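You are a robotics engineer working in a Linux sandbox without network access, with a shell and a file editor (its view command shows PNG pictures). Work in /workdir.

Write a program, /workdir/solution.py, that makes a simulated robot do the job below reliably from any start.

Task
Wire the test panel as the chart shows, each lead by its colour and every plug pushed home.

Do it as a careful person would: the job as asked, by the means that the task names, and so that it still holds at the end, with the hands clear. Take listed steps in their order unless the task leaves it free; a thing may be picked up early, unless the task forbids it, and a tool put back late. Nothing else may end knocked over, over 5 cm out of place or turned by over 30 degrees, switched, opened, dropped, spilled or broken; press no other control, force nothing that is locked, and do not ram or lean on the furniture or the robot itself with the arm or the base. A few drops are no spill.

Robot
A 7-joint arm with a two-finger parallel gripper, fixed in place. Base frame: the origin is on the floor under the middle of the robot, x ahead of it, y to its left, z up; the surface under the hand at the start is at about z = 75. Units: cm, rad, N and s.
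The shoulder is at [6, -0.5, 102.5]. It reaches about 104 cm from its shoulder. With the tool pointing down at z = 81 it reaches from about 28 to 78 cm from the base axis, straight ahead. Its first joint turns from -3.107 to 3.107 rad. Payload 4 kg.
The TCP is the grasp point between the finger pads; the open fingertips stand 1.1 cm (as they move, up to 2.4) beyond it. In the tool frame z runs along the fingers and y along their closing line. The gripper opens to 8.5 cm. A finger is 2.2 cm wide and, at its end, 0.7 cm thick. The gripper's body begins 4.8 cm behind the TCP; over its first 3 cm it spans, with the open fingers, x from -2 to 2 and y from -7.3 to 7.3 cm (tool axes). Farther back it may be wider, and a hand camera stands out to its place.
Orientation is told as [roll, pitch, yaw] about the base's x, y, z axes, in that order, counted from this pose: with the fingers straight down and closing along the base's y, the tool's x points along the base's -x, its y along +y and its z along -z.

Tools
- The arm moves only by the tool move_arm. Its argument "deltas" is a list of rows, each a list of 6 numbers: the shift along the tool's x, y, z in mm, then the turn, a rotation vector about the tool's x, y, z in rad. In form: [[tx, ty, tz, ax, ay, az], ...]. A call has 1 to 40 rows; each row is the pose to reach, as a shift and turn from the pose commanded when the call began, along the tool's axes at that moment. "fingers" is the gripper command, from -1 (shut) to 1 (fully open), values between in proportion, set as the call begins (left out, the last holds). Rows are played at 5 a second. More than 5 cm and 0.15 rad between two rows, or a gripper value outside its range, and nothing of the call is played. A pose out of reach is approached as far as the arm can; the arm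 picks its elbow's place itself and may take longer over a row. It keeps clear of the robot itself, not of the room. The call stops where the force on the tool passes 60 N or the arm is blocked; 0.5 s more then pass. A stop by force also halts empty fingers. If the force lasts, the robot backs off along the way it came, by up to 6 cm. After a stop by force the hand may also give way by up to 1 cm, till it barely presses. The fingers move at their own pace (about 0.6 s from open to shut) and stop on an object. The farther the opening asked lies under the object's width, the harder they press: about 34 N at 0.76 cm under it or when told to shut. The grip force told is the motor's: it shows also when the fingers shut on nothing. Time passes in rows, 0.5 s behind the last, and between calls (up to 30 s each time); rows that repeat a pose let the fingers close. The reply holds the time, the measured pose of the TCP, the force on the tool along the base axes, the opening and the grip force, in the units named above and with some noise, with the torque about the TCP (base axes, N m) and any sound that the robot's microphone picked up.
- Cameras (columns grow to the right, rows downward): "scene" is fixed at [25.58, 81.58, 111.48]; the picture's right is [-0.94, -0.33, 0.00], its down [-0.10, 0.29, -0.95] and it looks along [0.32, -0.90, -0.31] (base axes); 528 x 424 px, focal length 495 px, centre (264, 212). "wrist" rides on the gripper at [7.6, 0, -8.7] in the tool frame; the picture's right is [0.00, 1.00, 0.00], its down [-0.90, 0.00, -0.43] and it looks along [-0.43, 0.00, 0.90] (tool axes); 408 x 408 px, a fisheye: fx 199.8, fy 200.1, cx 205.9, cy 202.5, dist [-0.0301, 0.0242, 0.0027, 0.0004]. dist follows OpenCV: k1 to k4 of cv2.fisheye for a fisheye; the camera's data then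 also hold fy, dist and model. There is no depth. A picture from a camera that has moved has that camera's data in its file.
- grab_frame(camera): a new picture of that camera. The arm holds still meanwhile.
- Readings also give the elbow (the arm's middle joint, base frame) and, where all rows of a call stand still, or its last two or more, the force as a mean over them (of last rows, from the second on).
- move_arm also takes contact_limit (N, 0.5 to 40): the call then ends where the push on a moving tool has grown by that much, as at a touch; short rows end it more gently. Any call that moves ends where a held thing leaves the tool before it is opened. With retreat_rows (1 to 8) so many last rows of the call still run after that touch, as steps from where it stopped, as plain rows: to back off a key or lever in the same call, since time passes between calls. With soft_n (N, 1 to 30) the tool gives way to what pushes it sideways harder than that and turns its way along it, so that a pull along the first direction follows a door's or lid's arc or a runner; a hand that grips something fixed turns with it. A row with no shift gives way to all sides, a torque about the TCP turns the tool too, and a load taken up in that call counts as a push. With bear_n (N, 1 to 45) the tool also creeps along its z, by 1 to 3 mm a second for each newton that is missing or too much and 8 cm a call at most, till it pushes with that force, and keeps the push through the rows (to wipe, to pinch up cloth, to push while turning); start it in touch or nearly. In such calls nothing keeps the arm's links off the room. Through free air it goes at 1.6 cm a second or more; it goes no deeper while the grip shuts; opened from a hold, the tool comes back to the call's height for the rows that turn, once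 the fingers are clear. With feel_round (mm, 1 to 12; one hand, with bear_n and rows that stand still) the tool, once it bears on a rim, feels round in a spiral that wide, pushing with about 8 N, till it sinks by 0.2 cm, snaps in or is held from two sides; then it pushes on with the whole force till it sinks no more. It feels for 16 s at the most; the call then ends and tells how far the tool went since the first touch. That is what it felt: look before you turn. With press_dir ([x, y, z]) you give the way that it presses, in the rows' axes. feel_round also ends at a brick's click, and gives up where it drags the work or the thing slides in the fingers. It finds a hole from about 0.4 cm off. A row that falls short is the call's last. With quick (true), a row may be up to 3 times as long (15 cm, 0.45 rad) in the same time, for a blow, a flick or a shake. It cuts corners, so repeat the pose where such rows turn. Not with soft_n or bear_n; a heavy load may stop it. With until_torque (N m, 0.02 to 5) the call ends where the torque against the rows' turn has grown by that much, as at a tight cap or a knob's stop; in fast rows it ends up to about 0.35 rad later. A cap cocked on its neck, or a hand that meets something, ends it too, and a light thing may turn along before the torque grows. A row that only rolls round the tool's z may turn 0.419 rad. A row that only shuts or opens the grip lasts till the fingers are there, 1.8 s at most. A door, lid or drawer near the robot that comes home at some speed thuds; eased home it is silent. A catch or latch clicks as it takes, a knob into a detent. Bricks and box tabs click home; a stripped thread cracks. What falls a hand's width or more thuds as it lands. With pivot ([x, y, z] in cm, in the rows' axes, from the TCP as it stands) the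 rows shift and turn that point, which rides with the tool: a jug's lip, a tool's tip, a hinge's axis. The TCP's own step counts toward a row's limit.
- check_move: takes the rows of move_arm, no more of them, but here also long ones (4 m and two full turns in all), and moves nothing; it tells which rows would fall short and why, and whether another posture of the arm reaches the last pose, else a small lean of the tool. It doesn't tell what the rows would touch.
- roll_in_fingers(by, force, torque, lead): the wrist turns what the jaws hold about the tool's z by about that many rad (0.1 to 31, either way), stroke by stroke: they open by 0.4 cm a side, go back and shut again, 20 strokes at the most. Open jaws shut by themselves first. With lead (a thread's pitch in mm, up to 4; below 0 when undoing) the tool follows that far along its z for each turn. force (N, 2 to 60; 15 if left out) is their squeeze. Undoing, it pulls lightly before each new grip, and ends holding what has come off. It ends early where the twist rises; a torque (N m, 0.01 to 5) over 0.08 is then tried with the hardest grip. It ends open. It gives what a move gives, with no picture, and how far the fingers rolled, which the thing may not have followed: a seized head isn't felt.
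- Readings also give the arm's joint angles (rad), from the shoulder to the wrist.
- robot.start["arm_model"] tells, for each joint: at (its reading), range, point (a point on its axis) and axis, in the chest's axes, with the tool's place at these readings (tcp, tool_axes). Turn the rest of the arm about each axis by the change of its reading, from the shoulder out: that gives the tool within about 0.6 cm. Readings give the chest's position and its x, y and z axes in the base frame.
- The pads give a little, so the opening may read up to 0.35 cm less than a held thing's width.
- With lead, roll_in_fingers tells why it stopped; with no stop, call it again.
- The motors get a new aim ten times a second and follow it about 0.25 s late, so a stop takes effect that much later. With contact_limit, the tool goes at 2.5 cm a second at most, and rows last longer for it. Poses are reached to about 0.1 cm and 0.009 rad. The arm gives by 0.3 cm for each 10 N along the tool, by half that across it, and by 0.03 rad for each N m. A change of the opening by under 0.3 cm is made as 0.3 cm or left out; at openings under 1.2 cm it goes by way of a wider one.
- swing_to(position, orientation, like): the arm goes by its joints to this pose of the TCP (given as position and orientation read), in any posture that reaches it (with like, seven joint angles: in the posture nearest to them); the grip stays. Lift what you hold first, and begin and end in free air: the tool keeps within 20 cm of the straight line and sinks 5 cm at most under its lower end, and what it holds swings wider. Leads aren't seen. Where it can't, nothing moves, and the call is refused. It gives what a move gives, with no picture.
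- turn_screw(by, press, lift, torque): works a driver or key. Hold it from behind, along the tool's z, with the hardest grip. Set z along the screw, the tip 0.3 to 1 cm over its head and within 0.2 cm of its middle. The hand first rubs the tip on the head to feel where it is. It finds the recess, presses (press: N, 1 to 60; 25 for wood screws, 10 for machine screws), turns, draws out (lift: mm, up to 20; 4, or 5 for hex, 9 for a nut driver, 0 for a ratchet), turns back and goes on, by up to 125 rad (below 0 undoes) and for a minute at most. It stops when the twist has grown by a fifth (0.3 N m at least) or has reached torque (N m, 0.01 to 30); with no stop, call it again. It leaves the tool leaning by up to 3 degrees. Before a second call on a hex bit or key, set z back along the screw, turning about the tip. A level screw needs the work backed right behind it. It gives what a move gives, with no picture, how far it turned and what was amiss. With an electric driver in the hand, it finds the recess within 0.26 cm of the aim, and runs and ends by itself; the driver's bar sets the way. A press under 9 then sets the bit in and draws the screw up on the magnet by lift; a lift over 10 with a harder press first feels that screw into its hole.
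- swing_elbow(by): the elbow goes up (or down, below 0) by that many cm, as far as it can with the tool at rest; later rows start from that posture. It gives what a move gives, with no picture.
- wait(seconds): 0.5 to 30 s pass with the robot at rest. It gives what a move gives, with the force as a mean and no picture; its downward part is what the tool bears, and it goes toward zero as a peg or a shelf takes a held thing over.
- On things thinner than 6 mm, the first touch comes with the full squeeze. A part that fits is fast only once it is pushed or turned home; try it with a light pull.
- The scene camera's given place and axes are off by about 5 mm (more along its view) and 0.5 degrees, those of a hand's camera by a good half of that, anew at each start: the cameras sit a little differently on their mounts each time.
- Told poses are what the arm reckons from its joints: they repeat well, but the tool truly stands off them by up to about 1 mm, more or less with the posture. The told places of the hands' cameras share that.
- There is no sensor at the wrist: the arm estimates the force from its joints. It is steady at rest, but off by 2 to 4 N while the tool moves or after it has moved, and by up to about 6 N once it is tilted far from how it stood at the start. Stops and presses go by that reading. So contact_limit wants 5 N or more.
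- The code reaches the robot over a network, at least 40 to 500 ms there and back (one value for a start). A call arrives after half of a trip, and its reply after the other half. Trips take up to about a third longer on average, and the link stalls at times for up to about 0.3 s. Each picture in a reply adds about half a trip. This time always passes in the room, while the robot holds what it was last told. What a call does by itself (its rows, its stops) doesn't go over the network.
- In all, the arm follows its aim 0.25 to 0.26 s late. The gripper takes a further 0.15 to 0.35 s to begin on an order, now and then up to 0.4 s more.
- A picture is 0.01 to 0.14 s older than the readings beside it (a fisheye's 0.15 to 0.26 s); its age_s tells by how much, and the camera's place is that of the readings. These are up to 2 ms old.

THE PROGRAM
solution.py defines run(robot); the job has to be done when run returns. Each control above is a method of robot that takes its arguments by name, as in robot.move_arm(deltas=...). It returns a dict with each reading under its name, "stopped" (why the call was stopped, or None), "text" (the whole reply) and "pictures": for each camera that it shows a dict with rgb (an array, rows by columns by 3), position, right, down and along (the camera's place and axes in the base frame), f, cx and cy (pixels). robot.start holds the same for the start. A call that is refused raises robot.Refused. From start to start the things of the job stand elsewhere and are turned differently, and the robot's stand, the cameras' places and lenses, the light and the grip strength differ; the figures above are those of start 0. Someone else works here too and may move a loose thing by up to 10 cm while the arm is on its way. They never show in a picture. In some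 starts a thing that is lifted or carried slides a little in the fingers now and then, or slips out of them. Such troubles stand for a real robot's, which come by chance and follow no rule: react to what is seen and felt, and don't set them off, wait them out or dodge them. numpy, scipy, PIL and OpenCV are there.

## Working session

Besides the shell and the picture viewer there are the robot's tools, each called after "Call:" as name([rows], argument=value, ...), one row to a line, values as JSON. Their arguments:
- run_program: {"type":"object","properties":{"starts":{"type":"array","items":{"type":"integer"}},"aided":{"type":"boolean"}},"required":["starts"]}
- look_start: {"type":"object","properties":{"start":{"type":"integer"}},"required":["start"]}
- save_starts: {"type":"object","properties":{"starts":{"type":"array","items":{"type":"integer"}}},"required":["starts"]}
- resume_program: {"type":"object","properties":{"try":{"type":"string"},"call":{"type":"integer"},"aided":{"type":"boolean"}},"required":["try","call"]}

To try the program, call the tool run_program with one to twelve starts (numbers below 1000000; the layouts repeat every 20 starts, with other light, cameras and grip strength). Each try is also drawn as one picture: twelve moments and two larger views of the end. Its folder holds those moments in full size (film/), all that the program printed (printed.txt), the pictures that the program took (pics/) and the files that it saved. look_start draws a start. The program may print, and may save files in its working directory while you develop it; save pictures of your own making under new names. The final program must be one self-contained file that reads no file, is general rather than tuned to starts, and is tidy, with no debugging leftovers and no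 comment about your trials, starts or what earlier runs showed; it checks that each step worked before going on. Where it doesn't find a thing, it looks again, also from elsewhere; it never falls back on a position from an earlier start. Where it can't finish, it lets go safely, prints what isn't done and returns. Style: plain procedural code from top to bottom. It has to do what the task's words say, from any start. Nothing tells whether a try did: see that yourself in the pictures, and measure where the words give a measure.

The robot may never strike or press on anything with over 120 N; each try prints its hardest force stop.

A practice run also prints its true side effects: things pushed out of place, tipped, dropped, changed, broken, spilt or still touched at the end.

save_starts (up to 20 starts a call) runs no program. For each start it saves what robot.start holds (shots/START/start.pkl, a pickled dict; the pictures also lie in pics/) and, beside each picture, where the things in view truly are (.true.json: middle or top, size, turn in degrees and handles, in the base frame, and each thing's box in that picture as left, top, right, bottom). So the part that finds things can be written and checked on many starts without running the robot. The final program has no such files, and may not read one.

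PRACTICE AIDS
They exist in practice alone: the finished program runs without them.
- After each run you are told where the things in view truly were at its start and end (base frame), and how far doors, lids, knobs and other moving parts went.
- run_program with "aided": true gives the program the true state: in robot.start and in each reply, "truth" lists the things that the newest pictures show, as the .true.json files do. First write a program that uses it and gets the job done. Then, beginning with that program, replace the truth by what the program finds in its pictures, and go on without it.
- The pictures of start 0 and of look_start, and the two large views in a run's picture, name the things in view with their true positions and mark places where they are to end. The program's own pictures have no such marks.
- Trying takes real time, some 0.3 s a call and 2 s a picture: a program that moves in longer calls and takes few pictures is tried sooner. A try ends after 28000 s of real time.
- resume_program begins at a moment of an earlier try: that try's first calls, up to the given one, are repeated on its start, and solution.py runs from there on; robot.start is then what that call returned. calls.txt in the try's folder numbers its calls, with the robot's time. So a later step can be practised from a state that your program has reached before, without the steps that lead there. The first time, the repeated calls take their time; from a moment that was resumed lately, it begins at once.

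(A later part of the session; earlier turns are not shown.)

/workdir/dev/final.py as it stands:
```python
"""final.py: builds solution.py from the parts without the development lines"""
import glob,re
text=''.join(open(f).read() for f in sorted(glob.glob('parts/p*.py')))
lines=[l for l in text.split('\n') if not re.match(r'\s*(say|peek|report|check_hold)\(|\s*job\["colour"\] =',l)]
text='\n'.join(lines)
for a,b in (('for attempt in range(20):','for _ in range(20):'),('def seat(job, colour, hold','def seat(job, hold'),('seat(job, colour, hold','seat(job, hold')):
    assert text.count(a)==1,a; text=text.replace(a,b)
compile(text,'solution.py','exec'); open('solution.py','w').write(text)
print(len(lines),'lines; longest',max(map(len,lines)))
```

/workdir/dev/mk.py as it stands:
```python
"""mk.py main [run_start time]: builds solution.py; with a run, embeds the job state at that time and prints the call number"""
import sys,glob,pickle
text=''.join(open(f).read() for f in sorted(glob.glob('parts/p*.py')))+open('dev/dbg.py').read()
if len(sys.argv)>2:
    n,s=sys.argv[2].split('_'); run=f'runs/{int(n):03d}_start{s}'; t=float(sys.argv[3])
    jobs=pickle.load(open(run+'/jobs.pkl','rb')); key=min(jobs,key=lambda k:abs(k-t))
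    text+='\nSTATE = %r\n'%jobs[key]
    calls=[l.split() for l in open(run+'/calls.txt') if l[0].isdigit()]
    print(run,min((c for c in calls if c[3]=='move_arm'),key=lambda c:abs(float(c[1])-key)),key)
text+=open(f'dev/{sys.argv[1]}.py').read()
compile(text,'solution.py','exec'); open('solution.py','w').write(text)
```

Call:
run_program(starts=[251,252,268,278], aided=true)

```text
start 251: the program crashed; ended at 6 s after 2 calls; force stops 0; side effects: none; picture: runs/051_start251/film.png
truly, at the start (base frame, cm): blue lead middle [15.0, -43.1, 75.5]; blue plug middle [29.5, -40.0, 75.6], turned -79.0 degrees; blue plug middle [0.7, -47.0, 75.6], turned -75.0 degrees; yellow lead middle [36.8, -37.7, 75.4]; yellow plug middle [51.4, -40.3, 75.6], turned -100.0 degrees; yellow plug middle [22.2, -35.1, 75.6], turned -100.0 degrees; white lead middle [13.6, -46.3, 75.3]; white plug middle [26.9, -52.5, 75.4], turned -112.0 degrees; white plug middle [0.3, -40.1, 75.4], turned -111.0 degrees; red lead middle [34.9, -44.6, 75.4]; red plug middle [49.1, -48.6, 75.5], turned -105.0 degrees; red plug middle [21.2, -39.3, 75.6], turned -117.0 degrees
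truly, at the end (base frame, cm): blue lead middle [15.0, -43.1, 75.5]; blue plug middle [29.5, -40.0, 75.6], turned -79.0 degrees; blue plug middle [0.7, -47.0, 75.6], turned -75.0 degrees; yellow lead middle [36.8, -37.7, 75.4]; yellow plug middle [51.4, -40.3, 75.6], turned -100.0 degrees; yellow plug middle [22.2, -35.1, 75.6], turned -100.0 degrees; white lead middle [13.6, -46.3, 75.3]; white plug middle [26.9, -52.5, 75.4], turned -112.0 degrees; white plug middle [0.3, -40.1, 75.4], turned -111.0 degrees; red lead middle [34.9, -44.6, 75.4]; red plug middle [49.1, -48.6, 75.5], turned -105.0 degrees; red plug middle [21.2, -39.3, 75.6], turned -117.0 degrees
1 [-14. -35. 105.] [ 26. -58.  79.] 0.83 None
2 [-14. -35. 105.] None 0.0 None
Traceback (most recent call last):
  File "solution.py", line 1372, in run
    view = find_panel(job)
  File "solution.py", line 817, in find_panel
    travel(job, [(turn(a * UP) @ [48, 0, NOMINAL_TABLE + 30], tool_axes(a, 0.6)) for a in arc], rest=2)
    ~~~~~~^^^^^^^^^^^^^^^^^^^^^^^^^^^^^^^^^^^^^^^^^^^^^^^^^^^^^^^^^^^^^^^^^^^^^^^^^^^^^^^^^^^^^^^^^^^^^
  File "solution.py", line 718, in travel
    reply = note(job, job["robot"].move_arm(deltas=rows_for(job["tool"], poses[:count]), **options))
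  File "solution.py", line 1342, in note
    _note2(job, reply)
    ~~~~~~^^^^^^^^^^^^
  File "solution.py", line 1326, in note
    log("   t%.1f" % reply["time"], in_panel(job["panel"], reply["position"]) if "panel" in job else "", np.round(reply["orientation"], 2), "F", reply["contact_force"], "w", reply["width"],
                                    ~~~~~~~~^^^^^^^^^^^^^^^^^^^^^^^^^^^^^^^^^
  File "solution.py", line 130, in in_panel
    return (np.asarray(point, float) - panel["at"]) @ panel["axes"]
                                       ~~~~~^^^^^^
TypeError: 'NoneType' object is not subscriptable

start 252: the program crashed; ended at 8 s after 2 calls; force stops 0; side effects: none; picture: runs/051_start252/film.png
truly, at the start (base frame, cm): blue lead middle [46.5, -6.2, 75.4]; blue plug middle [49.2, 8.4, 75.6], turned -10.0 degrees; blue plug middle [44.0, -20.8, 75.6], turned -10.0 degrees; yellow lead middle [45.3, 33.0, 75.4]; yellow plug middle [42.0, 47.5, 75.6], turned 13.0 degrees; yellow plug middle [48.6, 18.5, 75.6], turned 13.0 degrees; white lead middle [52.6, -5.3, 75.3]; white plug middle [52.7, 9.3, 75.4], turned 0.0 degrees; white plug middle [52.6, -20.0, 75.4], turned 0.0 degrees; red lead middle [53.2, 33.1, 75.3]; red plug middle [53.4, 47.7, 75.5], turned -1.0 degrees; red plug middle [52.8, 18.4, 75.5], turned -1.0 degrees
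truly, at the end (base frame, cm): blue lead middle [46.5, -6.2, 75.4]; blue plug middle [49.2, 8.4, 75.6], turned -10.0 degrees; blue plug middle [44.0, -20.8, 75.6], turned -10.0 degrees; yellow lead middle [45.3, 33.0, 75.4]; yellow plug middle [42.0, 47.5, 75.6], turned 13.0 degrees; yellow plug middle [48.6, 18.5, 75.6], turned 13.0 degrees; white lead middle [52.6, -5.3, 75.3]; white plug middle [52.7, 9.3, 75.4], turned 0.0 degrees; white plug middle [52.6, -20.0, 75.4], turned 0.0 degrees; red lead middle [53.2, 33.1, 75.3]; red plug middle [53.4, 47.7, 75.5], turned -1.0 degrees; red plug middle [52.8, 18.4, 75.5], turned -1.0 degrees
1 [ 40. -22. 110.] [64. 19. 79.] 0.75 None
2 [ 40. -22. 110.] [ 43. -66.  79.] 0.39 None
Traceback (most recent call last):
  File "solution.py", line 1372, in run
    view = find_panel(job)
  File "solution.py", line 817, in find_panel
    travel(job, [(turn(a * UP) @ [48, 0, NOMINAL_TABLE + 30], tool_axes(a, 0.6)) for a in arc], rest=2)
    ~~~~~~^^^^^^^^^^^^^^^^^^^^^^^^^^^^^^^^^^^^^^^^^^^^^^^^^^^^^^^^^^^^^^^^^^^^^^^^^^^^^^^^^^^^^^^^^^^^^
  File "solution.py", line 718, in travel
    reply = note(job, job["robot"].move_arm(deltas=rows_for(job["tool"], poses[:count]), **options))
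  File "solution.py", line 1342, in note
    _note2(job, reply)
    ~~~~~~^^^^^^^^^^^^
  File "solution.py", line 1326, in note
    log("   t%.1f" % reply["time"], in_panel(job["panel"], reply["position"]) if "panel" in job else "", np.round(reply["orientation"], 2), "F", reply["contact_force"], "w", reply["width"],
                                    ~~~~~~~~^^^^^^^^^^^^^^^^^^^^^^^^^^^^^^^^^
  File "solution.py", line 130, in in_panel
    return (np.asarray(point, float) - panel["at"]) @ panel["axes"]
                                       ~~~~~^^^^^^
TypeError: 'NoneType' object is not subscriptable

start 268: the program crashed; ended at 7 s after 2 calls; force stops 0; side effects: none; picture: runs/051_start268/film.png
truly, at the start (base frame, cm): blue lead middle [46.2, 1.8, 75.4]; blue plug middle [50.7, 16.0, 75.6], turned -17.0 degrees; blue plug middle [41.8, -12.4, 75.6], turned -17.0 degrees; yellow lead middle [54.3, 32.3, 75.4]; yellow plug middle [51.8, 47.0, 75.6], turned 9.0 degrees; yellow plug middle [56.6, 17.7, 75.6], turned 9.0 degrees; white lead middle [58.5, -2.4, 75.3]; white plug middle [60.7, 12.1, 75.4], turned -8.0 degrees; white plug middle [56.6, -16.9, 75.4], turned -8.0 degrees; red lead middle [48.0, 23.9, 75.3]; red plug middle [49.7, 38.5, 75.5], turned -7.0 degrees; red plug middle [46.0, 9.4, 75.5], turned -7.0 degrees
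truly, at the end (base frame, cm): blue lead middle [46.2, 1.8, 75.4]; blue plug middle [50.7, 16.0, 75.6], turned -17.0 degrees; blue plug middle [41.8, -12.4, 75.6], turned -17.0 degrees; yellow lead middle [54.3, 32.3, 75.4]; yellow plug middle [51.8, 47.0, 75.6], turned 9.0 degrees; yellow plug middle [56.6, 17.7, 75.6], turned 9.0 degrees; white lead middle [58.5, -2.4, 75.3]; white plug middle [60.7, 12.1, 75.4], turned -8.0 degrees; white plug middle [56.6, -16.9, 75.4], turned -8.0 degrees; red lead middle [48.0, 23.9, 75.3]; red plug middle [49.7, 38.5, 75.5], turned -7.0 degrees; red plug middle [46.0, 9.4, 75.5], turned -7.0 degrees
1 [ 25.  42. 104.] [70. 21. 79.] 0.85 None
2 [ 25.  42. 104.] [ 7. 77. 79.] 0.04 None
Traceback (most recent call last):
  File "solution.py", line 1372, in run
    view = find_panel(job)
  File "solution.py", line 817, in find_panel
    travel(job, [(turn(a * UP) @ [48, 0, NOMINAL_TABLE + 30], tool_axes(a, 0.6)) for a in arc], rest=2)
    ~~~~~~^^^^^^^^^^^^^^^^^^^^^^^^^^^^^^^^^^^^^^^^^^^^^^^^^^^^^^^^^^^^^^^^^^^^^^^^^^^^^^^^^^^^^^^^^^^^^
  File "solution.py", line 718, in travel
    reply = note(job, job["robot"].move_arm(deltas=rows_for(job["tool"], poses[:count]), **options))
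  File "solution.py", line 1342, in note
    _note2(job, reply)
    ~~~~~~^^^^^^^^^^^^
  File "solution.py", line 1326, in note
    log("   t%.1f" % reply["time"], in_panel(job["panel"], reply["position"]) if "panel" in job else "", np.round(reply["orientation"], 2), "F", reply["contact_force"], "w", reply["width"],
                                    ~~~~~~~~^^^^^^^^^^^^^^^^^^^^^^^^^^^^^^^^^
  File "solution.py", line 130, in in_panel
    return (np.asarray(point, float) - panel["at"]) @ panel["axes"]
                                       ~~~~~^^^^^^
TypeError: 'NoneType' object is not subscriptable

start 278: the program crashed; ended at 7 s after 2 calls; force stops 0; side effects: none; picture: runs/051_start278/film.png
truly, at the start (base frame, cm): blue lead middle [12.3, -39.1, 75.4]; blue plug middle [26.4, -34.4, 75.6], turned -68.0 degrees; blue plug middle [-2.2, -41.9, 75.6], turned -85.0 degrees; yellow lead middle [29.2, -38.6, 75.4]; yellow plug middle [44.0, -40.1, 75.6], turned -93.0 degrees; yellow plug middle [14.4, -36.8, 75.8], turned -96.0 degrees; white lead middle [5.4, -45.6, 75.3]; white plug middle [20.0, -44.8, 75.4], turned -86.0 degrees; white plug middle [-9.3, -46.7, 75.4], turned -86.0 degrees; red lead middle [38.4, -51.6, 75.3]; red plug middle [53.0, -53.3, 75.5], turned -97.0 degrees; red plug middle [23.8, -49.8, 75.5], turned -97.0 degrees; output flange middle [69.2, -47.3, 77.6], turned -170.0 degrees; lobed disc middle [78.8, -47.3, 75.7], turned -160.0 degrees; hub cap middle [66.3, -63.3, 75.8], turned 0.0 degrees
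truly, at the end (base frame, cm): blue lead middle [12.3, -39.1, 75.4]; blue plug middle [26.4, -34.4, 75.6], turned -68.0 degrees; blue plug middle [-2.2, -41.9, 75.6], turned -85.0 degrees; yellow lead middle [29.2, -38.6, 75.4]; yellow plug middle [44.0, -40.1, 75.6], turned -93.0 degrees; yellow plug middle [14.4, -36.8, 75.8], turned -96.0 degrees; white lead middle [5.4, -45.6, 75.3]; white plug middle [20.0, -44.8, 75.4], turned -86.0 degrees; white plug middle [-9.3, -46.7, 75.4], turned -86.0 degrees; red lead middle [38.4, -51.6, 75.3]; red plug middle [53.0, -53.3, 75.5], turned -97.0 degrees; red plug middle [23.8, -49.8, 75.5], turned -97.0 degrees
1 [ 47. -33. 101.] [ 25. -59.  79.] 0.75 None
2 [ 47. -33. 101.] [ 45. -60.  79.] 0.09 None
Traceback (most recent call last):
  File "solution.py", line 1372, in run
    view = find_panel(job)
  File "solution.py", line 817, in find_panel
    travel(job, [(turn(a * UP) @ [48, 0, NOMINAL_TABLE + 30], tool_axes(a, 0.6)) for a in arc], rest=2)
    ~~~~~~^^^^^^^^^^^^^^^^^^^^^^^^^^^^^^^^^^^^^^^^^^^^^^^^^^^^^^^^^^^^^^^^^^^^^^^^^^^^^^^^^^^^^^^^^^^^^
  File "solution.py", line 718, in travel
    reply = note(job, job["robot"].move_arm(deltas=rows_for(job["tool"], poses[:count]), **options))
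  File "solution.py", line 1342, in note
    _note2(job, reply)
    ~~~~~~^^^^^^^^^^^^
  File "solution.py", line 1326, in note
    log("   t%.1f" % reply["time"], in_panel(job["panel"], reply["position"]) if "panel" in job else "", np.round(reply["orientation"], 2), "F", reply["contact_force"], "w", reply["width"],
                                    ~~~~~~~~^^^^^^^^^^^^^^^^^^^^^^^^^^^^^^^^^
  File "solution.py", line 130, in in_panel
    return (np.asarray(point, float) - panel["at"]) @ panel["axes"]
                                       ~~~~~^^^^^^
TypeError: 'NoneType' object is not subscriptable
```

```bash
cd /workdir && sed -i 's/if "panel" in job else/if job.get("panel") else/' dev/dbg.py && python3 dev/mk.py main9
```

```text
(no output)
```

Call:
run_program(starts=[251,252,268,278], aided=true)

```text
start 251: the program ran to its end; ended at 32 s after 16 calls; force stops 0; side effects: none; picture: runs/052_start251/film.png
truly, at the start (base frame, cm): blue lead middle [15.0, -43.1, 75.5]; blue plug middle [29.5, -40.0, 75.6], turned -79.0 degrees; blue plug middle [0.7, -47.0, 75.6], turned -75.0 degrees; yellow lead middle [36.8, -37.7, 75.4]; yellow plug middle [51.4, -40.3, 75.6], turned -100.0 degrees; yellow plug middle [22.2, -35.1, 75.6], turned -100.0 degrees; white lead middle [13.6, -46.3, 75.3]; white plug middle [26.9, -52.5, 75.4], turned -112.0 degrees; white plug middle [0.3, -40.1, 75.4], turned -111.0 degrees; red lead middle [34.9, -44.6, 75.4]; red plug middle [49.1, -48.6, 75.5], turned -105.0 degrees; red plug middle [21.2, -39.3, 75.6], turned -117.0 degrees
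truly, at the end (base frame, cm): blue lead middle [15.0, -43.1, 75.5]; blue plug middle [29.5, -40.0, 75.6], turned -79.0 degrees; blue plug middle [0.7, -47.0, 75.6], turned -75.0 degrees; yellow lead middle [36.8, -37.7, 75.4]; yellow plug middle [51.4, -40.3, 75.6], turned -100.0 degrees; yellow plug middle [22.2, -35.1, 75.6], turned -100.0 degrees; white lead middle [13.6, -46.3, 75.3]; white plug middle [26.9, -52.5, 75.4], turned -112.0 degrees; white plug middle [0.3, -40.1, 75.4], turned -111.0 degrees; red lead middle [34.9, -44.6, 75.4]; red plug middle [49.1, -48.6, 75.5], turned -105.0 degrees; red plug middle [21.2, -39.3, 75.6], turned -117.0 degrees; wiring chart middle [28.5, -83.5, 88.3], turned 178.0 degrees; output flange middle [69.2, -47.3, 77.6], turned -170.0 degrees
1 [-14. -35. 105.] [ 26. -58.  79.] 0.83 None
2 [-14. -35. 105.] None 0.0 None
3 [  8. -47. 105.] [ 21. -61.  79.] 0.64 None
found True [ 21.77 -61.54  79.52] {'white': ('USB', 'COMPUTER'), 'red': ('POWER', '12 V POWER'), 'blue': ('M1', 'SHOULDER'), 'yellow': ('ELBOW', 'M2')}

start 252: the program ran to its end; ended at 45 s after 20 calls; force stops 0; side effects: none; picture: runs/052_start252/film.png
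truly, at the start (base frame, cm): blue lead middle [46.5, -6.2, 75.4]; blue plug middle [49.2, 8.4, 75.6], turned -10.0 degrees; blue plug middle [44.0, -20.8, 75.6], turned -10.0 degrees; yellow lead middle [45.3, 33.0, 75.4]; yellow plug middle [42.0, 47.5, 75.6], turned 13.0 degrees; yellow plug middle [48.6, 18.5, 75.6], turned 13.0 degrees; white lead middle [52.6, -5.3, 75.3]; white plug middle [52.7, 9.3, 75.4], turned 0.0 degrees; white plug middle [52.6, -20.0, 75.4], turned 0.0 degrees; red lead middle [53.2, 33.1, 75.3]; red plug middle [53.4, 47.7, 75.5], turned -1.0 degrees; red plug middle [52.8, 18.4, 75.5], turned -1.0 degrees
truly, at the end (base frame, cm): blue lead middle [46.5, -6.2, 75.4]; blue plug middle [49.2, 8.4, 75.6], turned -10.0 degrees; blue plug middle [44.0, -20.8, 75.6], turned -10.0 degrees; yellow lead middle [45.3, 33.0, 75.4]; yellow plug middle [42.0, 47.5, 75.6], turned 13.0 degrees; yellow plug middle [48.6, 18.5, 75.6], turned 13.0 degrees; white lead middle [52.6, -5.3, 75.3]; white plug middle [52.7, 9.3, 75.4], turned 0.0 degrees; white plug middle [52.6, -20.0, 75.4], turned 0.0 degrees; red lead middle [53.2, 33.1, 75.3]; red plug middle [53.4, 47.7, 75.5], turned -1.0 degrees; red plug middle [52.8, 18.4, 75.5], turned -1.0 degrees; wiring chart middle [89.9, 14.7, 88.3], turned -92.0 degrees
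1 [ 40. -22. 110.] [64. 19. 79.] 0.75 None
2 [ 40. -22. 110.] [ 43. -66.  79.] 0.39 None
3 [ 37. -31. 105.] [ 45. -66.  79.] 0.47 None
4 [  8. -47. 105.] [ 60. -61.  79.] 0.13 None
5 [ 48.  -0. 105.] [67. 16. 79.] 0.65 None
found True [66.64 16.81 79.43] {'white': ('USB', 'COMPUTER'), 'red': ('POWER', '12 V POWER'), 'blue': ('M1', 'SHOULDER'), 'yellow': ('ELBOW', 'M2')}

start 268: the program ran to its end; ended at 33 s after 16 calls; force stops 0; side effects: none; picture: runs/052_start268/film.png
truly, at the start (base frame, cm): blue lead middle [46.2, 1.8, 75.4]; blue plug middle [50.7, 16.0, 75.6], turned -17.0 degrees; blue plug middle [41.8, -12.4, 75.6], turned -17.0 degrees; yellow lead middle [54.3, 32.3, 75.4]; yellow plug middle [51.8, 47.0, 75.6], turned 9.0 degrees; yellow plug middle [56.6, 17.7, 75.6], turned 9.0 degrees; white lead middle [58.5, -2.4, 75.3]; white plug middle [60.7, 12.1, 75.4], turned -8.0 degrees; white plug middle [56.6, -16.9, 75.4], turned -8.0 degrees; red lead middle [48.0, 23.9, 75.3]; red plug middle [49.7, 38.5, 75.5], turned -7.0 degrees; red plug middle [46.0, 9.4, 75.5], turned -7.0 degrees
truly, at the end (base frame, cm): blue lead middle [46.2, 1.8, 75.4]; blue plug middle [50.7, 16.0, 75.6], turned -17.0 degrees; blue plug middle [41.8, -12.4, 75.6], turned -17.0 degrees; yellow lead middle [54.3, 32.3, 75.4]; yellow plug middle [51.8, 47.0, 75.6], turned 9.0 degrees; yellow plug middle [56.6, 17.7, 75.6], turned 9.0 degrees; white lead middle [58.5, -2.4, 75.3]; white plug middle [60.7, 12.1, 75.4], turned -8.0 degrees; white plug middle [56.6, -16.9, 75.4], turned -8.0 degrees; red lead middle [48.0, 23.9, 75.3]; red plug middle [49.7, 38.5, 75.5], turned -7.0 degrees; red plug middle [46.0, 9.4, 75.5],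 turned -7.0 degrees; wiring chart middle [94.0, 15.1, 88.3], turned -92.0 degrees
1 [ 25.  42. 104.] [70. 21. 79.] 0.85 None
2 [ 25.  42. 104.] [ 7. 77. 79.] 0.04 None
3 [ 37.  31. 105.] [70. 17. 79.] 0.77 None
found True [71.61 16.75 79.4 ] {'white': ('USB', 'COMPUTER'), 'red': ('POWER', '12 V POWER'), 'blue': ('M1', 'SHOULDER'), 'yellow': ('ELBOW', 'M2')}

start 278: the program ran to its end; ended at 49 s after 22 calls; force stops 0; side effects: none; picture: runs/052_start278/film.png
truly, at the start (base frame, cm): blue lead middle [12.3, -39.1, 75.4]; blue plug middle [26.4, -34.4, 75.6], turned -68.0 degrees; blue plug middle [-2.2, -41.9, 75.6], turned -85.0 degrees; yellow lead middle [29.2, -38.6, 75.4]; yellow plug middle [44.0, -40.1, 75.6], turned -93.0 degrees; yellow plug middle [14.4, -36.8, 75.8], turned -96.0 degrees; white lead middle [5.4, -45.6, 75.3]; white plug middle [20.0, -44.8, 75.4], turned -86.0 degrees; white plug middle [-9.3, -46.7, 75.4], turned -86.0 degrees; red lead middle [38.4, -51.6, 75.3]; red plug middle [53.0, -53.3, 75.5], turned -97.0 degrees; red plug middle [23.8, -49.8, 75.5], turned -97.0 degrees; output flange middle [69.2, -47.3, 77.6], turned -170.0 degrees; lobed disc middle [78.8, -47.3, 75.7], turned -160.0 degrees; hub cap middle [66.3, -63.3, 75.8], turned 0.0 degrees
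truly, at the end (base frame, cm): blue lead middle [12.3, -39.1, 75.4]; blue plug middle [26.4, -34.4, 75.6], turned -68.0 degrees; blue plug middle [-2.2, -41.9, 75.6], turned -85.0 degrees; yellow lead middle [29.2, -38.6, 75.4]; yellow plug middle [44.0, -40.1, 75.6], turned -93.0 degrees; yellow plug middle [14.4, -36.8, 75.8], turned -96.0 degrees; white lead middle [5.4, -45.6, 75.3]; white plug middle [20.0, -44.8, 75.4], turned -86.0 degrees; white plug middle [-9.3, -46.7, 75.4], turned -86.0 degrees; red lead middle [38.4, -51.6, 75.3]; red plug middle [53.0, -53.3, 75.5], turned -97.0 degrees; red plug middle [23.8, -49.8, 75.5], turned -97.0 degrees; wiring chart middle [21.6, -83.8, 88.3], turned 178.0 degrees
1 [ 47. -33. 101.] [ 25. -59.  79.] 0.75 None
2 [ 47. -33. 101.] [ 45. -60.  79.] 0.09 None
3 [ 37. -31. 105.] [ 28. -62.  79.] 0.38 None
4 [ 48.   0. 105.] [ 76. -43.  79.] 0.12 None
5 [ 37.  31. 105.] [47. 74. 79.] 0.05 None
6 [  8. -47. 105.] [ 21. -62.  79.] 0.63 None
found True [ 21.66 -61.6   79.37] {'white': ('USB', 'COMPUTER'), 'red': ('POWER', '12 V POWER'), 'blue': ('M1', 'SHOULDER'), 'yellow': ('ELBOW', 'M2')}
```

```bash
cd /workdir && python3 dev/final.py && cp solution.py dev/final_v47.py
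```

```text
1236 lines; longest 138
```

Call:
run_program(starts=[110,111,112,113,114,115,116,117,118,119,123])

```text
start 110: the program ran to its end; ended at 672 s after 255 calls; force stops 0; side effects: none; picture: runs/053_start110/film.png
truly, at the start (base frame, cm): blue lead middle [46.4, -3.4, 75.4]; blue plug middle [48.6, 11.2, 75.6], turned -8.0 degrees; blue plug middle [44.4, -18.2, 75.6], turned -8.0 degrees; yellow lead middle [47.7, 33.0, 75.4]; yellow plug middle [48.0, 47.9, 75.6], turned -2.0 degrees; yellow plug middle [47.3, 18.2, 75.6], turned -1.0 degrees; white lead middle [54.6, -4.2, 75.3]; white plug middle [56.2, 10.3, 75.4], turned -6.0 degrees; white plug middle [53.1, -18.8, 75.4], turned -6.0 degrees; red lead middle [43.4, 30.1, 75.3]; red plug middle [42.6, 44.8, 75.5], turned 3.0 degrees; red plug middle [44.0, 15.4, 75.5], turned 3.0 degrees
truly, at the end (base frame, cm): blue lead middle [67.5, 25.9, 84.6]; blue plug middle [64.6, 21.3, 80.6], turned 90.0 degrees; blue plug middle [64.6, 29.7, 79.8], turned 90.0 degrees; yellow lead middle [67.9, 6.4, 83.7]; yellow plug middle [64.6, 12.3, 80.7], turned -90.0 degrees; yellow plug middle [64.6, 3.9, 79.8], turned -90.0 degrees; white lead middle [74.0, 24.1, 84.9]; white plug middle [74.1, 30.7, 80.2], turned -91.0 degrees; white plug middle [68.6, 21.3, 80.8], turned -90.0 degrees; red lead middle [71.8, 9.5, 83.7]; red plug middle [68.6, 12.3, 80.8], turned 90.0 degrees; red plug middle [74.1, 3.4, 80.8], turned 90.0 degrees; wiring chart middle [90.0, 14.4, 88.3], turned -90.0 degrees
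All four leads are plugged in.

start 111: the program ran to its end; ended at 902 s after 368 calls; force stops 0; side effects: none; picture: runs/053_start111/film.png
truly, at the start (base frame, cm): blue lead middle [15.0, -43.1, 75.5]; blue plug middle [29.5, -40.0, 75.6], turned -79.0 degrees; blue plug middle [0.7, -47.0, 75.6], turned -75.0 degrees; yellow lead middle [36.8, -37.7, 75.4]; yellow plug middle [51.4, -40.3, 75.6], turned -100.0 degrees; yellow plug middle [22.2, -35.1, 75.6], turned -100.0 degrees; white lead middle [13.6, -46.3, 75.3]; white plug middle [26.9, -52.5, 75.4], turned -112.0 degrees; white plug middle [0.3, -40.1, 75.4], turned -111.0 degrees; red lead middle [34.9, -44.6, 75.4]; red plug middle [49.1, -48.6, 75.5], turned -105.0 degrees; red plug middle [21.2, -39.3, 75.6], turned -117.0 degrees
truly, at the end (base frame, cm): blue lead middle [30.5, -62.2, 84.9]; blue plug middle [34.7, -59.6, 79.9], turned 180.0 degrees; blue plug middle [26.2, -59.6, 80.6], turned 180.0 degrees; yellow lead middle [11.8, -61.0, 82.6]; yellow plug middle [17.2, -59.6, 80.6], turned 180.0 degrees; yellow plug middle [8.9, -59.6, 79.8], turned 180.0 degrees; white lead middle [29.5, -67.2, 83.4]; white plug middle [35.7, -69.2, 80.3], turned 179.0 degrees; white plug middle [26.2, -63.6, 80.8], turned 179.0 degrees; red lead middle [14.5, -66.8, 83.6]; red plug middle [17.3, -63.6, 80.8], turned 0.0 degrees; red plug middle [8.3, -69.1, 80.8], turned 0.0 degrees; wiring chart middle [28.5, -83.5, 88.3], turned 178.0 degrees
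All four leads are plugged in.

start 112: the program ran to its end; ended at 798 s after 339 calls; force stops 0; side effects: none; picture: runs/053_start112/film.png
truly, at the start (base frame, cm): blue lead middle [46.5, -6.2, 75.4]; blue plug middle [49.2, 8.4, 75.6], turned -10.0 degrees; blue plug middle [44.0, -20.8, 75.6], turned -10.0 degrees; yellow lead middle [45.3, 33.0, 75.4]; yellow plug middle [42.0, 47.5, 75.6], turned 13.0 degrees; yellow plug middle [48.6, 18.5, 75.6], turned 13.0 degrees; white lead middle [52.6, -5.3, 75.3]; white plug middle [52.7, 9.3, 75.4], turned 0.0 degrees; white plug middle [52.6, -20.0, 75.4], turned 0.0 degrees; red lead middle [53.2, 33.1, 75.3]; red plug middle [53.4, 47.7, 75.5], turned -1.0 degrees; red plug middle [52.8, 18.4, 75.5], turned -1.0 degrees; output flange middle [52.3, 64.2, 77.6], turned -80.0 degrees
truly, at the end (base frame, cm): blue lead middle [67.5, 25.6, 84.5]; blue plug middle [64.6, 29.7, 79.8], turned -90.0 degrees; blue plug middle [64.6, 21.3, 80.6], turned -90.0 degrees; yellow lead middle [67.7, 6.6, 83.1]; yellow plug middle [64.6, 12.3, 80.7], turned -91.0 degrees; yellow plug middle [64.6, 3.9, 79.8], turned -91.0 degrees; white lead middle [71.7, 24.4, 83.2]; white plug middle [74.1, 30.7, 80.2], turned -91.0 degrees; white plug middle [68.6, 21.2, 80.9], turned -90.0 degrees; red lead middle [71.7, 9.5, 83.6]; red plug middle [68.6, 12.3, 80.8], turned 90.0 degrees; red plug middle [74.1, 3.4, 80.8], turned 90.0 degrees; wiring chart middle [89.9, 14.7, 88.3], turned -92.0 degrees
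All four leads are plugged in.

start 113: the program ran to its end; ended at 829 s after 326 calls; force stops 0; side effects: none; picture: runs/053_start113/film.png
truly, at the start (base frame, cm): blue lead middle [45.3, -4.1, 75.4]; blue plug middle [44.9, 10.7, 75.6], turned 2.0 degrees; blue plug middle [45.8, -18.9, 75.6], turned 2.0 degrees; yellow lead middle [37.3, 24.9, 75.4]; yellow plug middle [40.3, 39.4, 75.6], turned -12.0 degrees; yellow plug middle [34.1, 10.4, 75.6], turned -12.0 degrees; white lead middle [56.1, -2.9, 75.3]; white plug middle [57.2, 11.7, 75.4], turned -4.0 degrees; white plug middle [55.2, -17.6, 75.4], turned -4.0 degrees; red lead middle [56.8, 36.0, 75.3]; red plug middle [59.0, 50.5, 75.5], turned -9.0 degrees; red plug middle [54.4, 21.5, 75.5], turned -9.0 degrees
truly, at the end (base frame, cm): blue lead middle [68.5, 25.4, 84.3]; blue plug middle [64.6, 29.7, 79.8], turned -90.0 degrees; blue plug middle [64.6, 21.3, 80.7], turned -91.0 degrees; yellow lead middle [68.6, 6.5, 82.6]; yellow plug middle [64.7, 3.9, 79.9], turned 90.0 degrees; yellow plug middle [64.6, 12.3, 80.7], turned 90.0 degrees; white lead middle [74.0, 24.1, 84.7]; white plug middle [74.1, 30.7, 80.3], turned -90.0 degrees; white plug middle [68.6, 21.3, 80.8], turned -91.0 degrees; red lead middle [71.6, 9.8, 84.0]; red plug middle [68.6, 12.3, 80.8], turned 90.0 degrees; red plug middle [74.1, 3.4, 80.8], turned 89.0 degrees; wiring chart middle [89.0, 9.2, 88.3], turned -93.0 degrees
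All four leads are plugged in.

start 114: the program ran to its end; ended at 2019 s after 1022 calls; force stops 0; side effects: none; picture: runs/053_start114/film.png
truly, at the start (base frame, cm): blue lead middle [45.9, 8.3, 75.4]; blue plug middle [44.4, 23.1, 75.6], turned 6.0 degrees; blue plug middle [47.5, -6.4, 75.6], turned 6.0 degrees; yellow lead middle [55.5, 42.9, 75.4]; yellow plug middle [59.9, 57.1, 75.6], turned -18.0 degrees; yellow plug middle [51.0, 28.8, 75.6], turned -17.0 degrees; white lead middle [57.6, 6.9, 75.3]; white plug middle [55.7, 21.4, 75.4], turned 8.0 degrees; white plug middle [59.7, -7.6, 75.4], turned 8.0 degrees; red lead middle [50.3, 46.4, 75.3]; red plug middle [55.3, 60.2, 75.5], turned -20.0 degrees; red plug middle [45.1, 32.7, 75.5], turned -20.0 degrees
truly, at the end (base frame, cm): blue lead middle [45.9, 8.3, 75.4]; blue plug middle [44.5, 23.1, 75.6], turned 6.0 degrees; blue plug middle [47.5, -6.4, 75.6], turned 6.0 degrees; yellow lead middle [55.9, 42.8, 75.4]; yellow plug middle [59.9, 57.1, 75.6], turned -18.0 degrees; yellow plug middle [53.5, 28.3, 75.6], turned -2.0 degrees; white lead middle [50.8, 34.1, 77.0]; white plug middle [50.4, 23.1, 76.2], turned 179.0 degrees; white plug middle [49.9, 47.8, 75.8], turned 170.0 degrees; red lead middle [53.6, 45.6, 75.3]; red plug middle [55.4, 60.2, 75.5], turned -13.0 degrees; red plug middle [51.5, 31.1, 75.5], turned -15.0 degrees; wiring chart middle [90.0, 24.5, 88.3], turned -91.0 degrees
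Not done, no plug in: M1, M2, USB, POWER, SHOULDER, ELBOW, COMPUTER, 12 V POWER

start 115: the program ran to its end; ended at 913 s after 374 calls; force stops 0; side effects: none; picture: runs/053_start115/film.png
truly, at the start (base frame, cm): blue lead middle [57.5, -19.8, 75.4]; blue plug middle [57.2, -4.9, 75.6], turned 2.0 degrees; blue plug middle [58.1, -34.6, 75.6], turned 2.0 degrees; yellow lead middle [54.4, 26.7, 75.4]; yellow plug middle [54.6, 41.5, 75.6], turned -1.0 degrees; yellow plug middle [54.2, 11.9, 75.6], turned -1.0 degrees; white lead middle [60.1, -8.4, 75.3]; white plug middle [61.3, 6.2, 75.4], turned -5.0 degrees; white plug middle [59.6, -23.1, 75.4], turned 0.0 degrees; red lead middle [51.6, 19.0, 75.3]; red plug middle [51.5, 33.7, 75.5], turned 0.0 degrees; red plug middle [51.6, 4.3, 75.5], turned 0.0 degrees
truly, at the end (base frame, cm): blue lead middle [72.2, 14.8, 83.4]; blue plug middle [69.6, 11.3, 80.7], turned 90.0 degrees; blue plug middle [69.6, 19.7, 79.8], turned 90.0 degrees; yellow lead middle [73.0, -3.6, 84.0]; yellow plug middle [69.6, 2.3, 80.7], turned -90.0 degrees; yellow plug middle [69.6, -6.1, 79.8], turned -90.0 degrees; white lead middle [76.4, 14.2, 82.9]; white plug middle [73.6, 11.3, 80.9], turned 89.0 degrees; white plug middle [79.1, 20.7, 80.3], turned 90.0 degrees; red lead middle [76.6, -0.3, 82.3]; red plug middle [79.1, -6.6, 80.8], turned -90.0 degrees; red plug middle [73.6, 2.2, 81.1], turned -96.0 degrees; wiring chart middle [94.9, 10.6, 88.3], turned -91.0 degrees
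All four leads are plugged in.

start 116: the program ran to its end; ended at 1030 s after 439 calls; force stops 0; side effects: none; picture: runs/053_start116/film.png
truly, at the start (base frame, cm): blue lead middle [56.4, -7.5, 75.4]; blue plug middle [51.0, 6.3, 75.6], turned 22.0 degrees; blue plug middle [62.0, -21.3, 75.6], turned 22.0 degrees; yellow lead middle [48.7, 46.6, 75.4]; yellow plug middle [44.0, 60.7, 75.6], turned 24.0 degrees; yellow plug middle [52.6, 32.3, 75.6], turned 17.0 degrees; white lead middle [52.3, -1.7, 75.3]; white plug middle [57.4, 12.0, 75.4], turned -20.0 degrees; white plug middle [47.4, -15.5, 75.4], turned -20.0 degrees; red lead middle [45.6, 38.7, 75.3]; red plug middle [45.0, 53.3, 75.5], turned 4.0 degrees; red plug middle [45.5, 24.0, 75.5], turned 0.0 degrees
truly, at the end (base frame, cm): blue lead middle [67.3, 31.0, 84.8]; blue plug middle [64.6, 34.7, 79.8], turned -91.0 degrees; blue plug middle [64.6, 26.3, 80.7], turned -90.0 degrees; yellow lead middle [68.6, 10.9, 82.9]; yellow plug middle [64.7, 8.8, 79.9], turned 90.0 degrees; yellow plug middle [64.7, 17.2, 80.7], turned 90.0 degrees; white lead middle [71.6, 29.4, 82.8]; white plug middle [74.1, 35.7, 80.2], turned -90.0 degrees; white plug middle [68.6, 26.3, 80.8], turned -90.0 degrees; red lead middle [74.4, 14.9, 85.1]; red plug middle [74.1, 8.4, 80.9], turned -180.0 degrees; red plug middle [68.6, 17.3, 80.8], turned -89.0 degrees; wiring chart middle [89.4, 23.9, 88.3], turned -91.0 degrees
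All four leads are plugged in.

start 117: the program ran to its end; ended at 682 s after 287 calls; force stops 0; side effects: none; picture: runs/053_start117/film.png
truly, at the start (base frame, cm): blue lead middle [44.1, -3.8, 75.4]; blue plug middle [46.1, 10.9, 75.6], turned -7.0 degrees; blue plug middle [42.3, -18.6, 75.6], turned -7.0 degrees; yellow lead middle [45.5, 34.0, 75.3]; yellow plug middle [48.7, 48.5, 75.6], turned -12.0 degrees; yellow plug middle [42.8, 19.4, 75.6], turned -9.0 degrees; white lead middle [55.2, -3.4, 75.3]; white plug middle [54.2, 11.2, 75.4], turned 4.0 degrees; white plug middle [56.3, -18.1, 75.4], turned 4.0 degrees; red lead middle [49.5, 34.4, 75.5]; red plug middle [43.8, 47.9, 75.6], turned 22.0 degrees; red plug middle [54.9, 20.7, 75.5], turned 21.0 degrees
truly, at the end (base frame, cm): blue lead middle [67.4, 25.8, 84.7]; blue plug middle [64.6, 29.7, 79.8], turned -89.0 degrees; blue plug middle [64.6, 21.3, 80.6], turned -90.0 degrees; yellow lead middle [67.9, 6.4, 83.7]; yellow plug middle [64.6, 12.3, 80.7], turned -90.0 degrees; yellow plug middle [64.6, 3.9, 79.9], turned -90.0 degrees; white lead middle [74.1, 24.2, 84.7]; white plug middle [74.1, 30.7, 80.3], turned -91.0 degrees; white plug middle [68.6, 21.3, 80.9], turned -91.0 degrees; red lead middle [74.3, 9.9, 85.2]; red plug middle [74.1, 3.4, 80.8], turned 180.0 degrees; red plug middle [68.6, 12.3, 80.8], turned -90.0 degrees; wiring chart middle [89.1, 20.1, 88.3], turned -93.0 degrees
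All four leads are plugged in.

start 118: the program ran to its end; ended at 699 s after 292 calls; force stops 0; side effects: none; picture: runs/053_start118/film.png
truly, at the start (base frame, cm): blue lead middle [12.3, -39.1, 75.4]; blue plug middle [26.4, -34.4, 75.6], turned -68.0 degrees; blue plug middle [-2.2, -41.9, 75.6], turned -85.0 degrees; yellow lead middle [29.2, -38.6, 75.4]; yellow plug middle [44.0, -40.1, 75.6], turned -93.0 degrees; yellow plug middle [14.4, -36.8, 75.8], turned -96.0 degrees; white lead middle [5.4, -45.6, 75.3]; white plug middle [20.0, -44.8, 75.4], turned -86.0 degrees; white plug middle [-9.3, -46.7, 75.4], turned -86.0 degrees; red lead middle [38.4, -51.6, 75.3]; red plug middle [53.0, -53.3, 75.5], turned -97.0 degrees; red plug middle [23.8, -49.8, 75.5], turned -97.0 degrees
truly, at the end (base frame, cm): blue lead middle [30.7, -62.4, 84.8]; blue plug middle [34.7, -59.6, 79.9], turned 180.0 degrees; blue plug middle [26.3, -59.6, 80.7], turned 180.0 degrees; yellow lead middle [11.3, -63.0, 83.7]; yellow plug middle [17.2, -59.6, 80.6], turned -180.0 degrees; yellow plug middle [8.9, -59.6, 79.9], turned 180.0 degrees; white lead middle [29.0, -69.1, 85.0]; white plug middle [35.7, -69.2, 80.3], turned 180.0 degrees; white plug middle [26.3, -63.6, 80.9], turned 178.0 degrees; red lead middle [14.8, -69.2, 85.2]; red plug middle [8.4, -69.0, 80.8], turned 90.0 degrees; red plug middle [17.3, -63.6, 80.8], turned -180.0 degrees; wiring chart middle [21.6, -83.8, 88.3], turned 178.0 degrees
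All four leads are plugged in.

start 119: the program ran to its end; ended at 910 s after 366 calls; force stops 0; side effects: none; picture: runs/053_start119/film.png
truly, at the start (base frame, cm): blue lead middle [7.2, -42.8, 75.4]; blue plug middle [21.9, -41.2, 75.6], turned -83.0 degrees; blue plug middle [-7.6, -44.6, 75.6], turned -83.0 degrees; yellow lead middle [41.6, -44.8, 75.4]; yellow plug middle [56.4, -43.7, 75.6], turned -86.0 degrees; yellow plug middle [26.7, -45.7, 75.6], turned -86.0 degrees; white lead middle [-0.8, -52.2, 75.3]; white plug middle [13.7, -49.9, 75.4], turned -81.0 degrees; white plug middle [-15.2, -54.6, 75.4], turned -81.0 degrees; red lead middle [40.8, -51.2, 75.3]; red plug middle [55.4, -52.5, 75.5], turned -95.0 degrees; red plug middle [26.2, -49.7, 75.5], turned -95.0 degrees
truly, at the end (base frame, cm): blue lead middle [28.6, -60.4, 82.8]; blue plug middle [34.6, -59.6, 79.9], turned 180.0 degrees; blue plug middle [26.3, -59.6, 80.8], turned 180.0 degrees; yellow lead middle [11.4, -63.2, 84.2]; yellow plug middle [8.8, -59.6, 79.9], turned 0.0 degrees; yellow plug middle [17.2, -59.6, 80.6], turned 1.0 degrees; white lead middle [29.0, -69.1, 84.7]; white plug middle [35.6, -69.2, 80.3], turned -180.0 degrees; white plug middle [26.2, -63.6, 80.8], turned 179.0 degrees; red lead middle [14.6, -66.7, 83.6]; red plug middle [17.3, -63.6, 80.8], turned 0.0 degrees; red plug middle [8.4, -69.1, 80.8], turned 1.0 degrees; wiring chart middle [20.8, -84.6, 88.3], turned 177.0 degrees
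All four leads are plugged in.

start 123: the program ran to its end; ended at 634 s after 256 calls; force stops 0; side effects: none; picture: runs/053_start123/film.png
truly, at the start (base frame, cm): blue lead middle [5.8, -37.8, 75.4]; blue plug middle [19.6, -32.4, 75.6], turned -68.0 degrees; blue plug middle [-8.0, -43.4, 75.6], turned -68.0 degrees; yellow lead middle [42.7, -39.3, 75.4]; yellow plug middle [56.9, -34.8, 75.6], turned -73.0 degrees; yellow plug middle [28.5, -43.6, 75.6], turned -73.0 degrees; white lead middle [-1.5, -47.3, 75.3]; white plug middle [13.2, -47.4, 75.4], turned -90.0 degrees; white plug middle [-16.1, -47.4, 75.4], turned -90.0 degrees; red lead middle [42.2, -51.3, 75.3]; red plug middle [56.7, -53.7, 75.5], turned -100.0 degrees; red plug middle [27.7, -48.6, 75.5], turned -100.0 degrees
truly, at the end (base frame, cm): blue lead middle [30.6, -63.4, 84.5]; blue plug middle [34.7, -59.5, 79.9], turned -179.0 degrees; blue plug middle [26.3, -59.6, 80.7], turned 180.0 degrees; yellow lead middle [13.7, -61.8, 87.6]; yellow plug middle [8.9, -59.6, 79.8], turned 0.0 degrees; yellow plug middle [17.2, -59.6, 80.7], turned 180.0 degrees; white lead middle [29.4, -66.7, 83.2]; white plug middle [35.7, -69.1, 80.2], turned -179.0 degrees; white plug middle [26.3, -63.6, 80.8], turned 179.0 degrees; red lead middle [14.7, -66.7, 83.9]; red plug middle [17.3, -63.7, 80.9], turned 0.0 degrees; red plug middle [8.4, -69.0, 80.9], turned 0.0 degrees; wiring chart middle [25.5, -85.0, 88.3], turned 180.0 degrees
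All four leads are plugged in.
```

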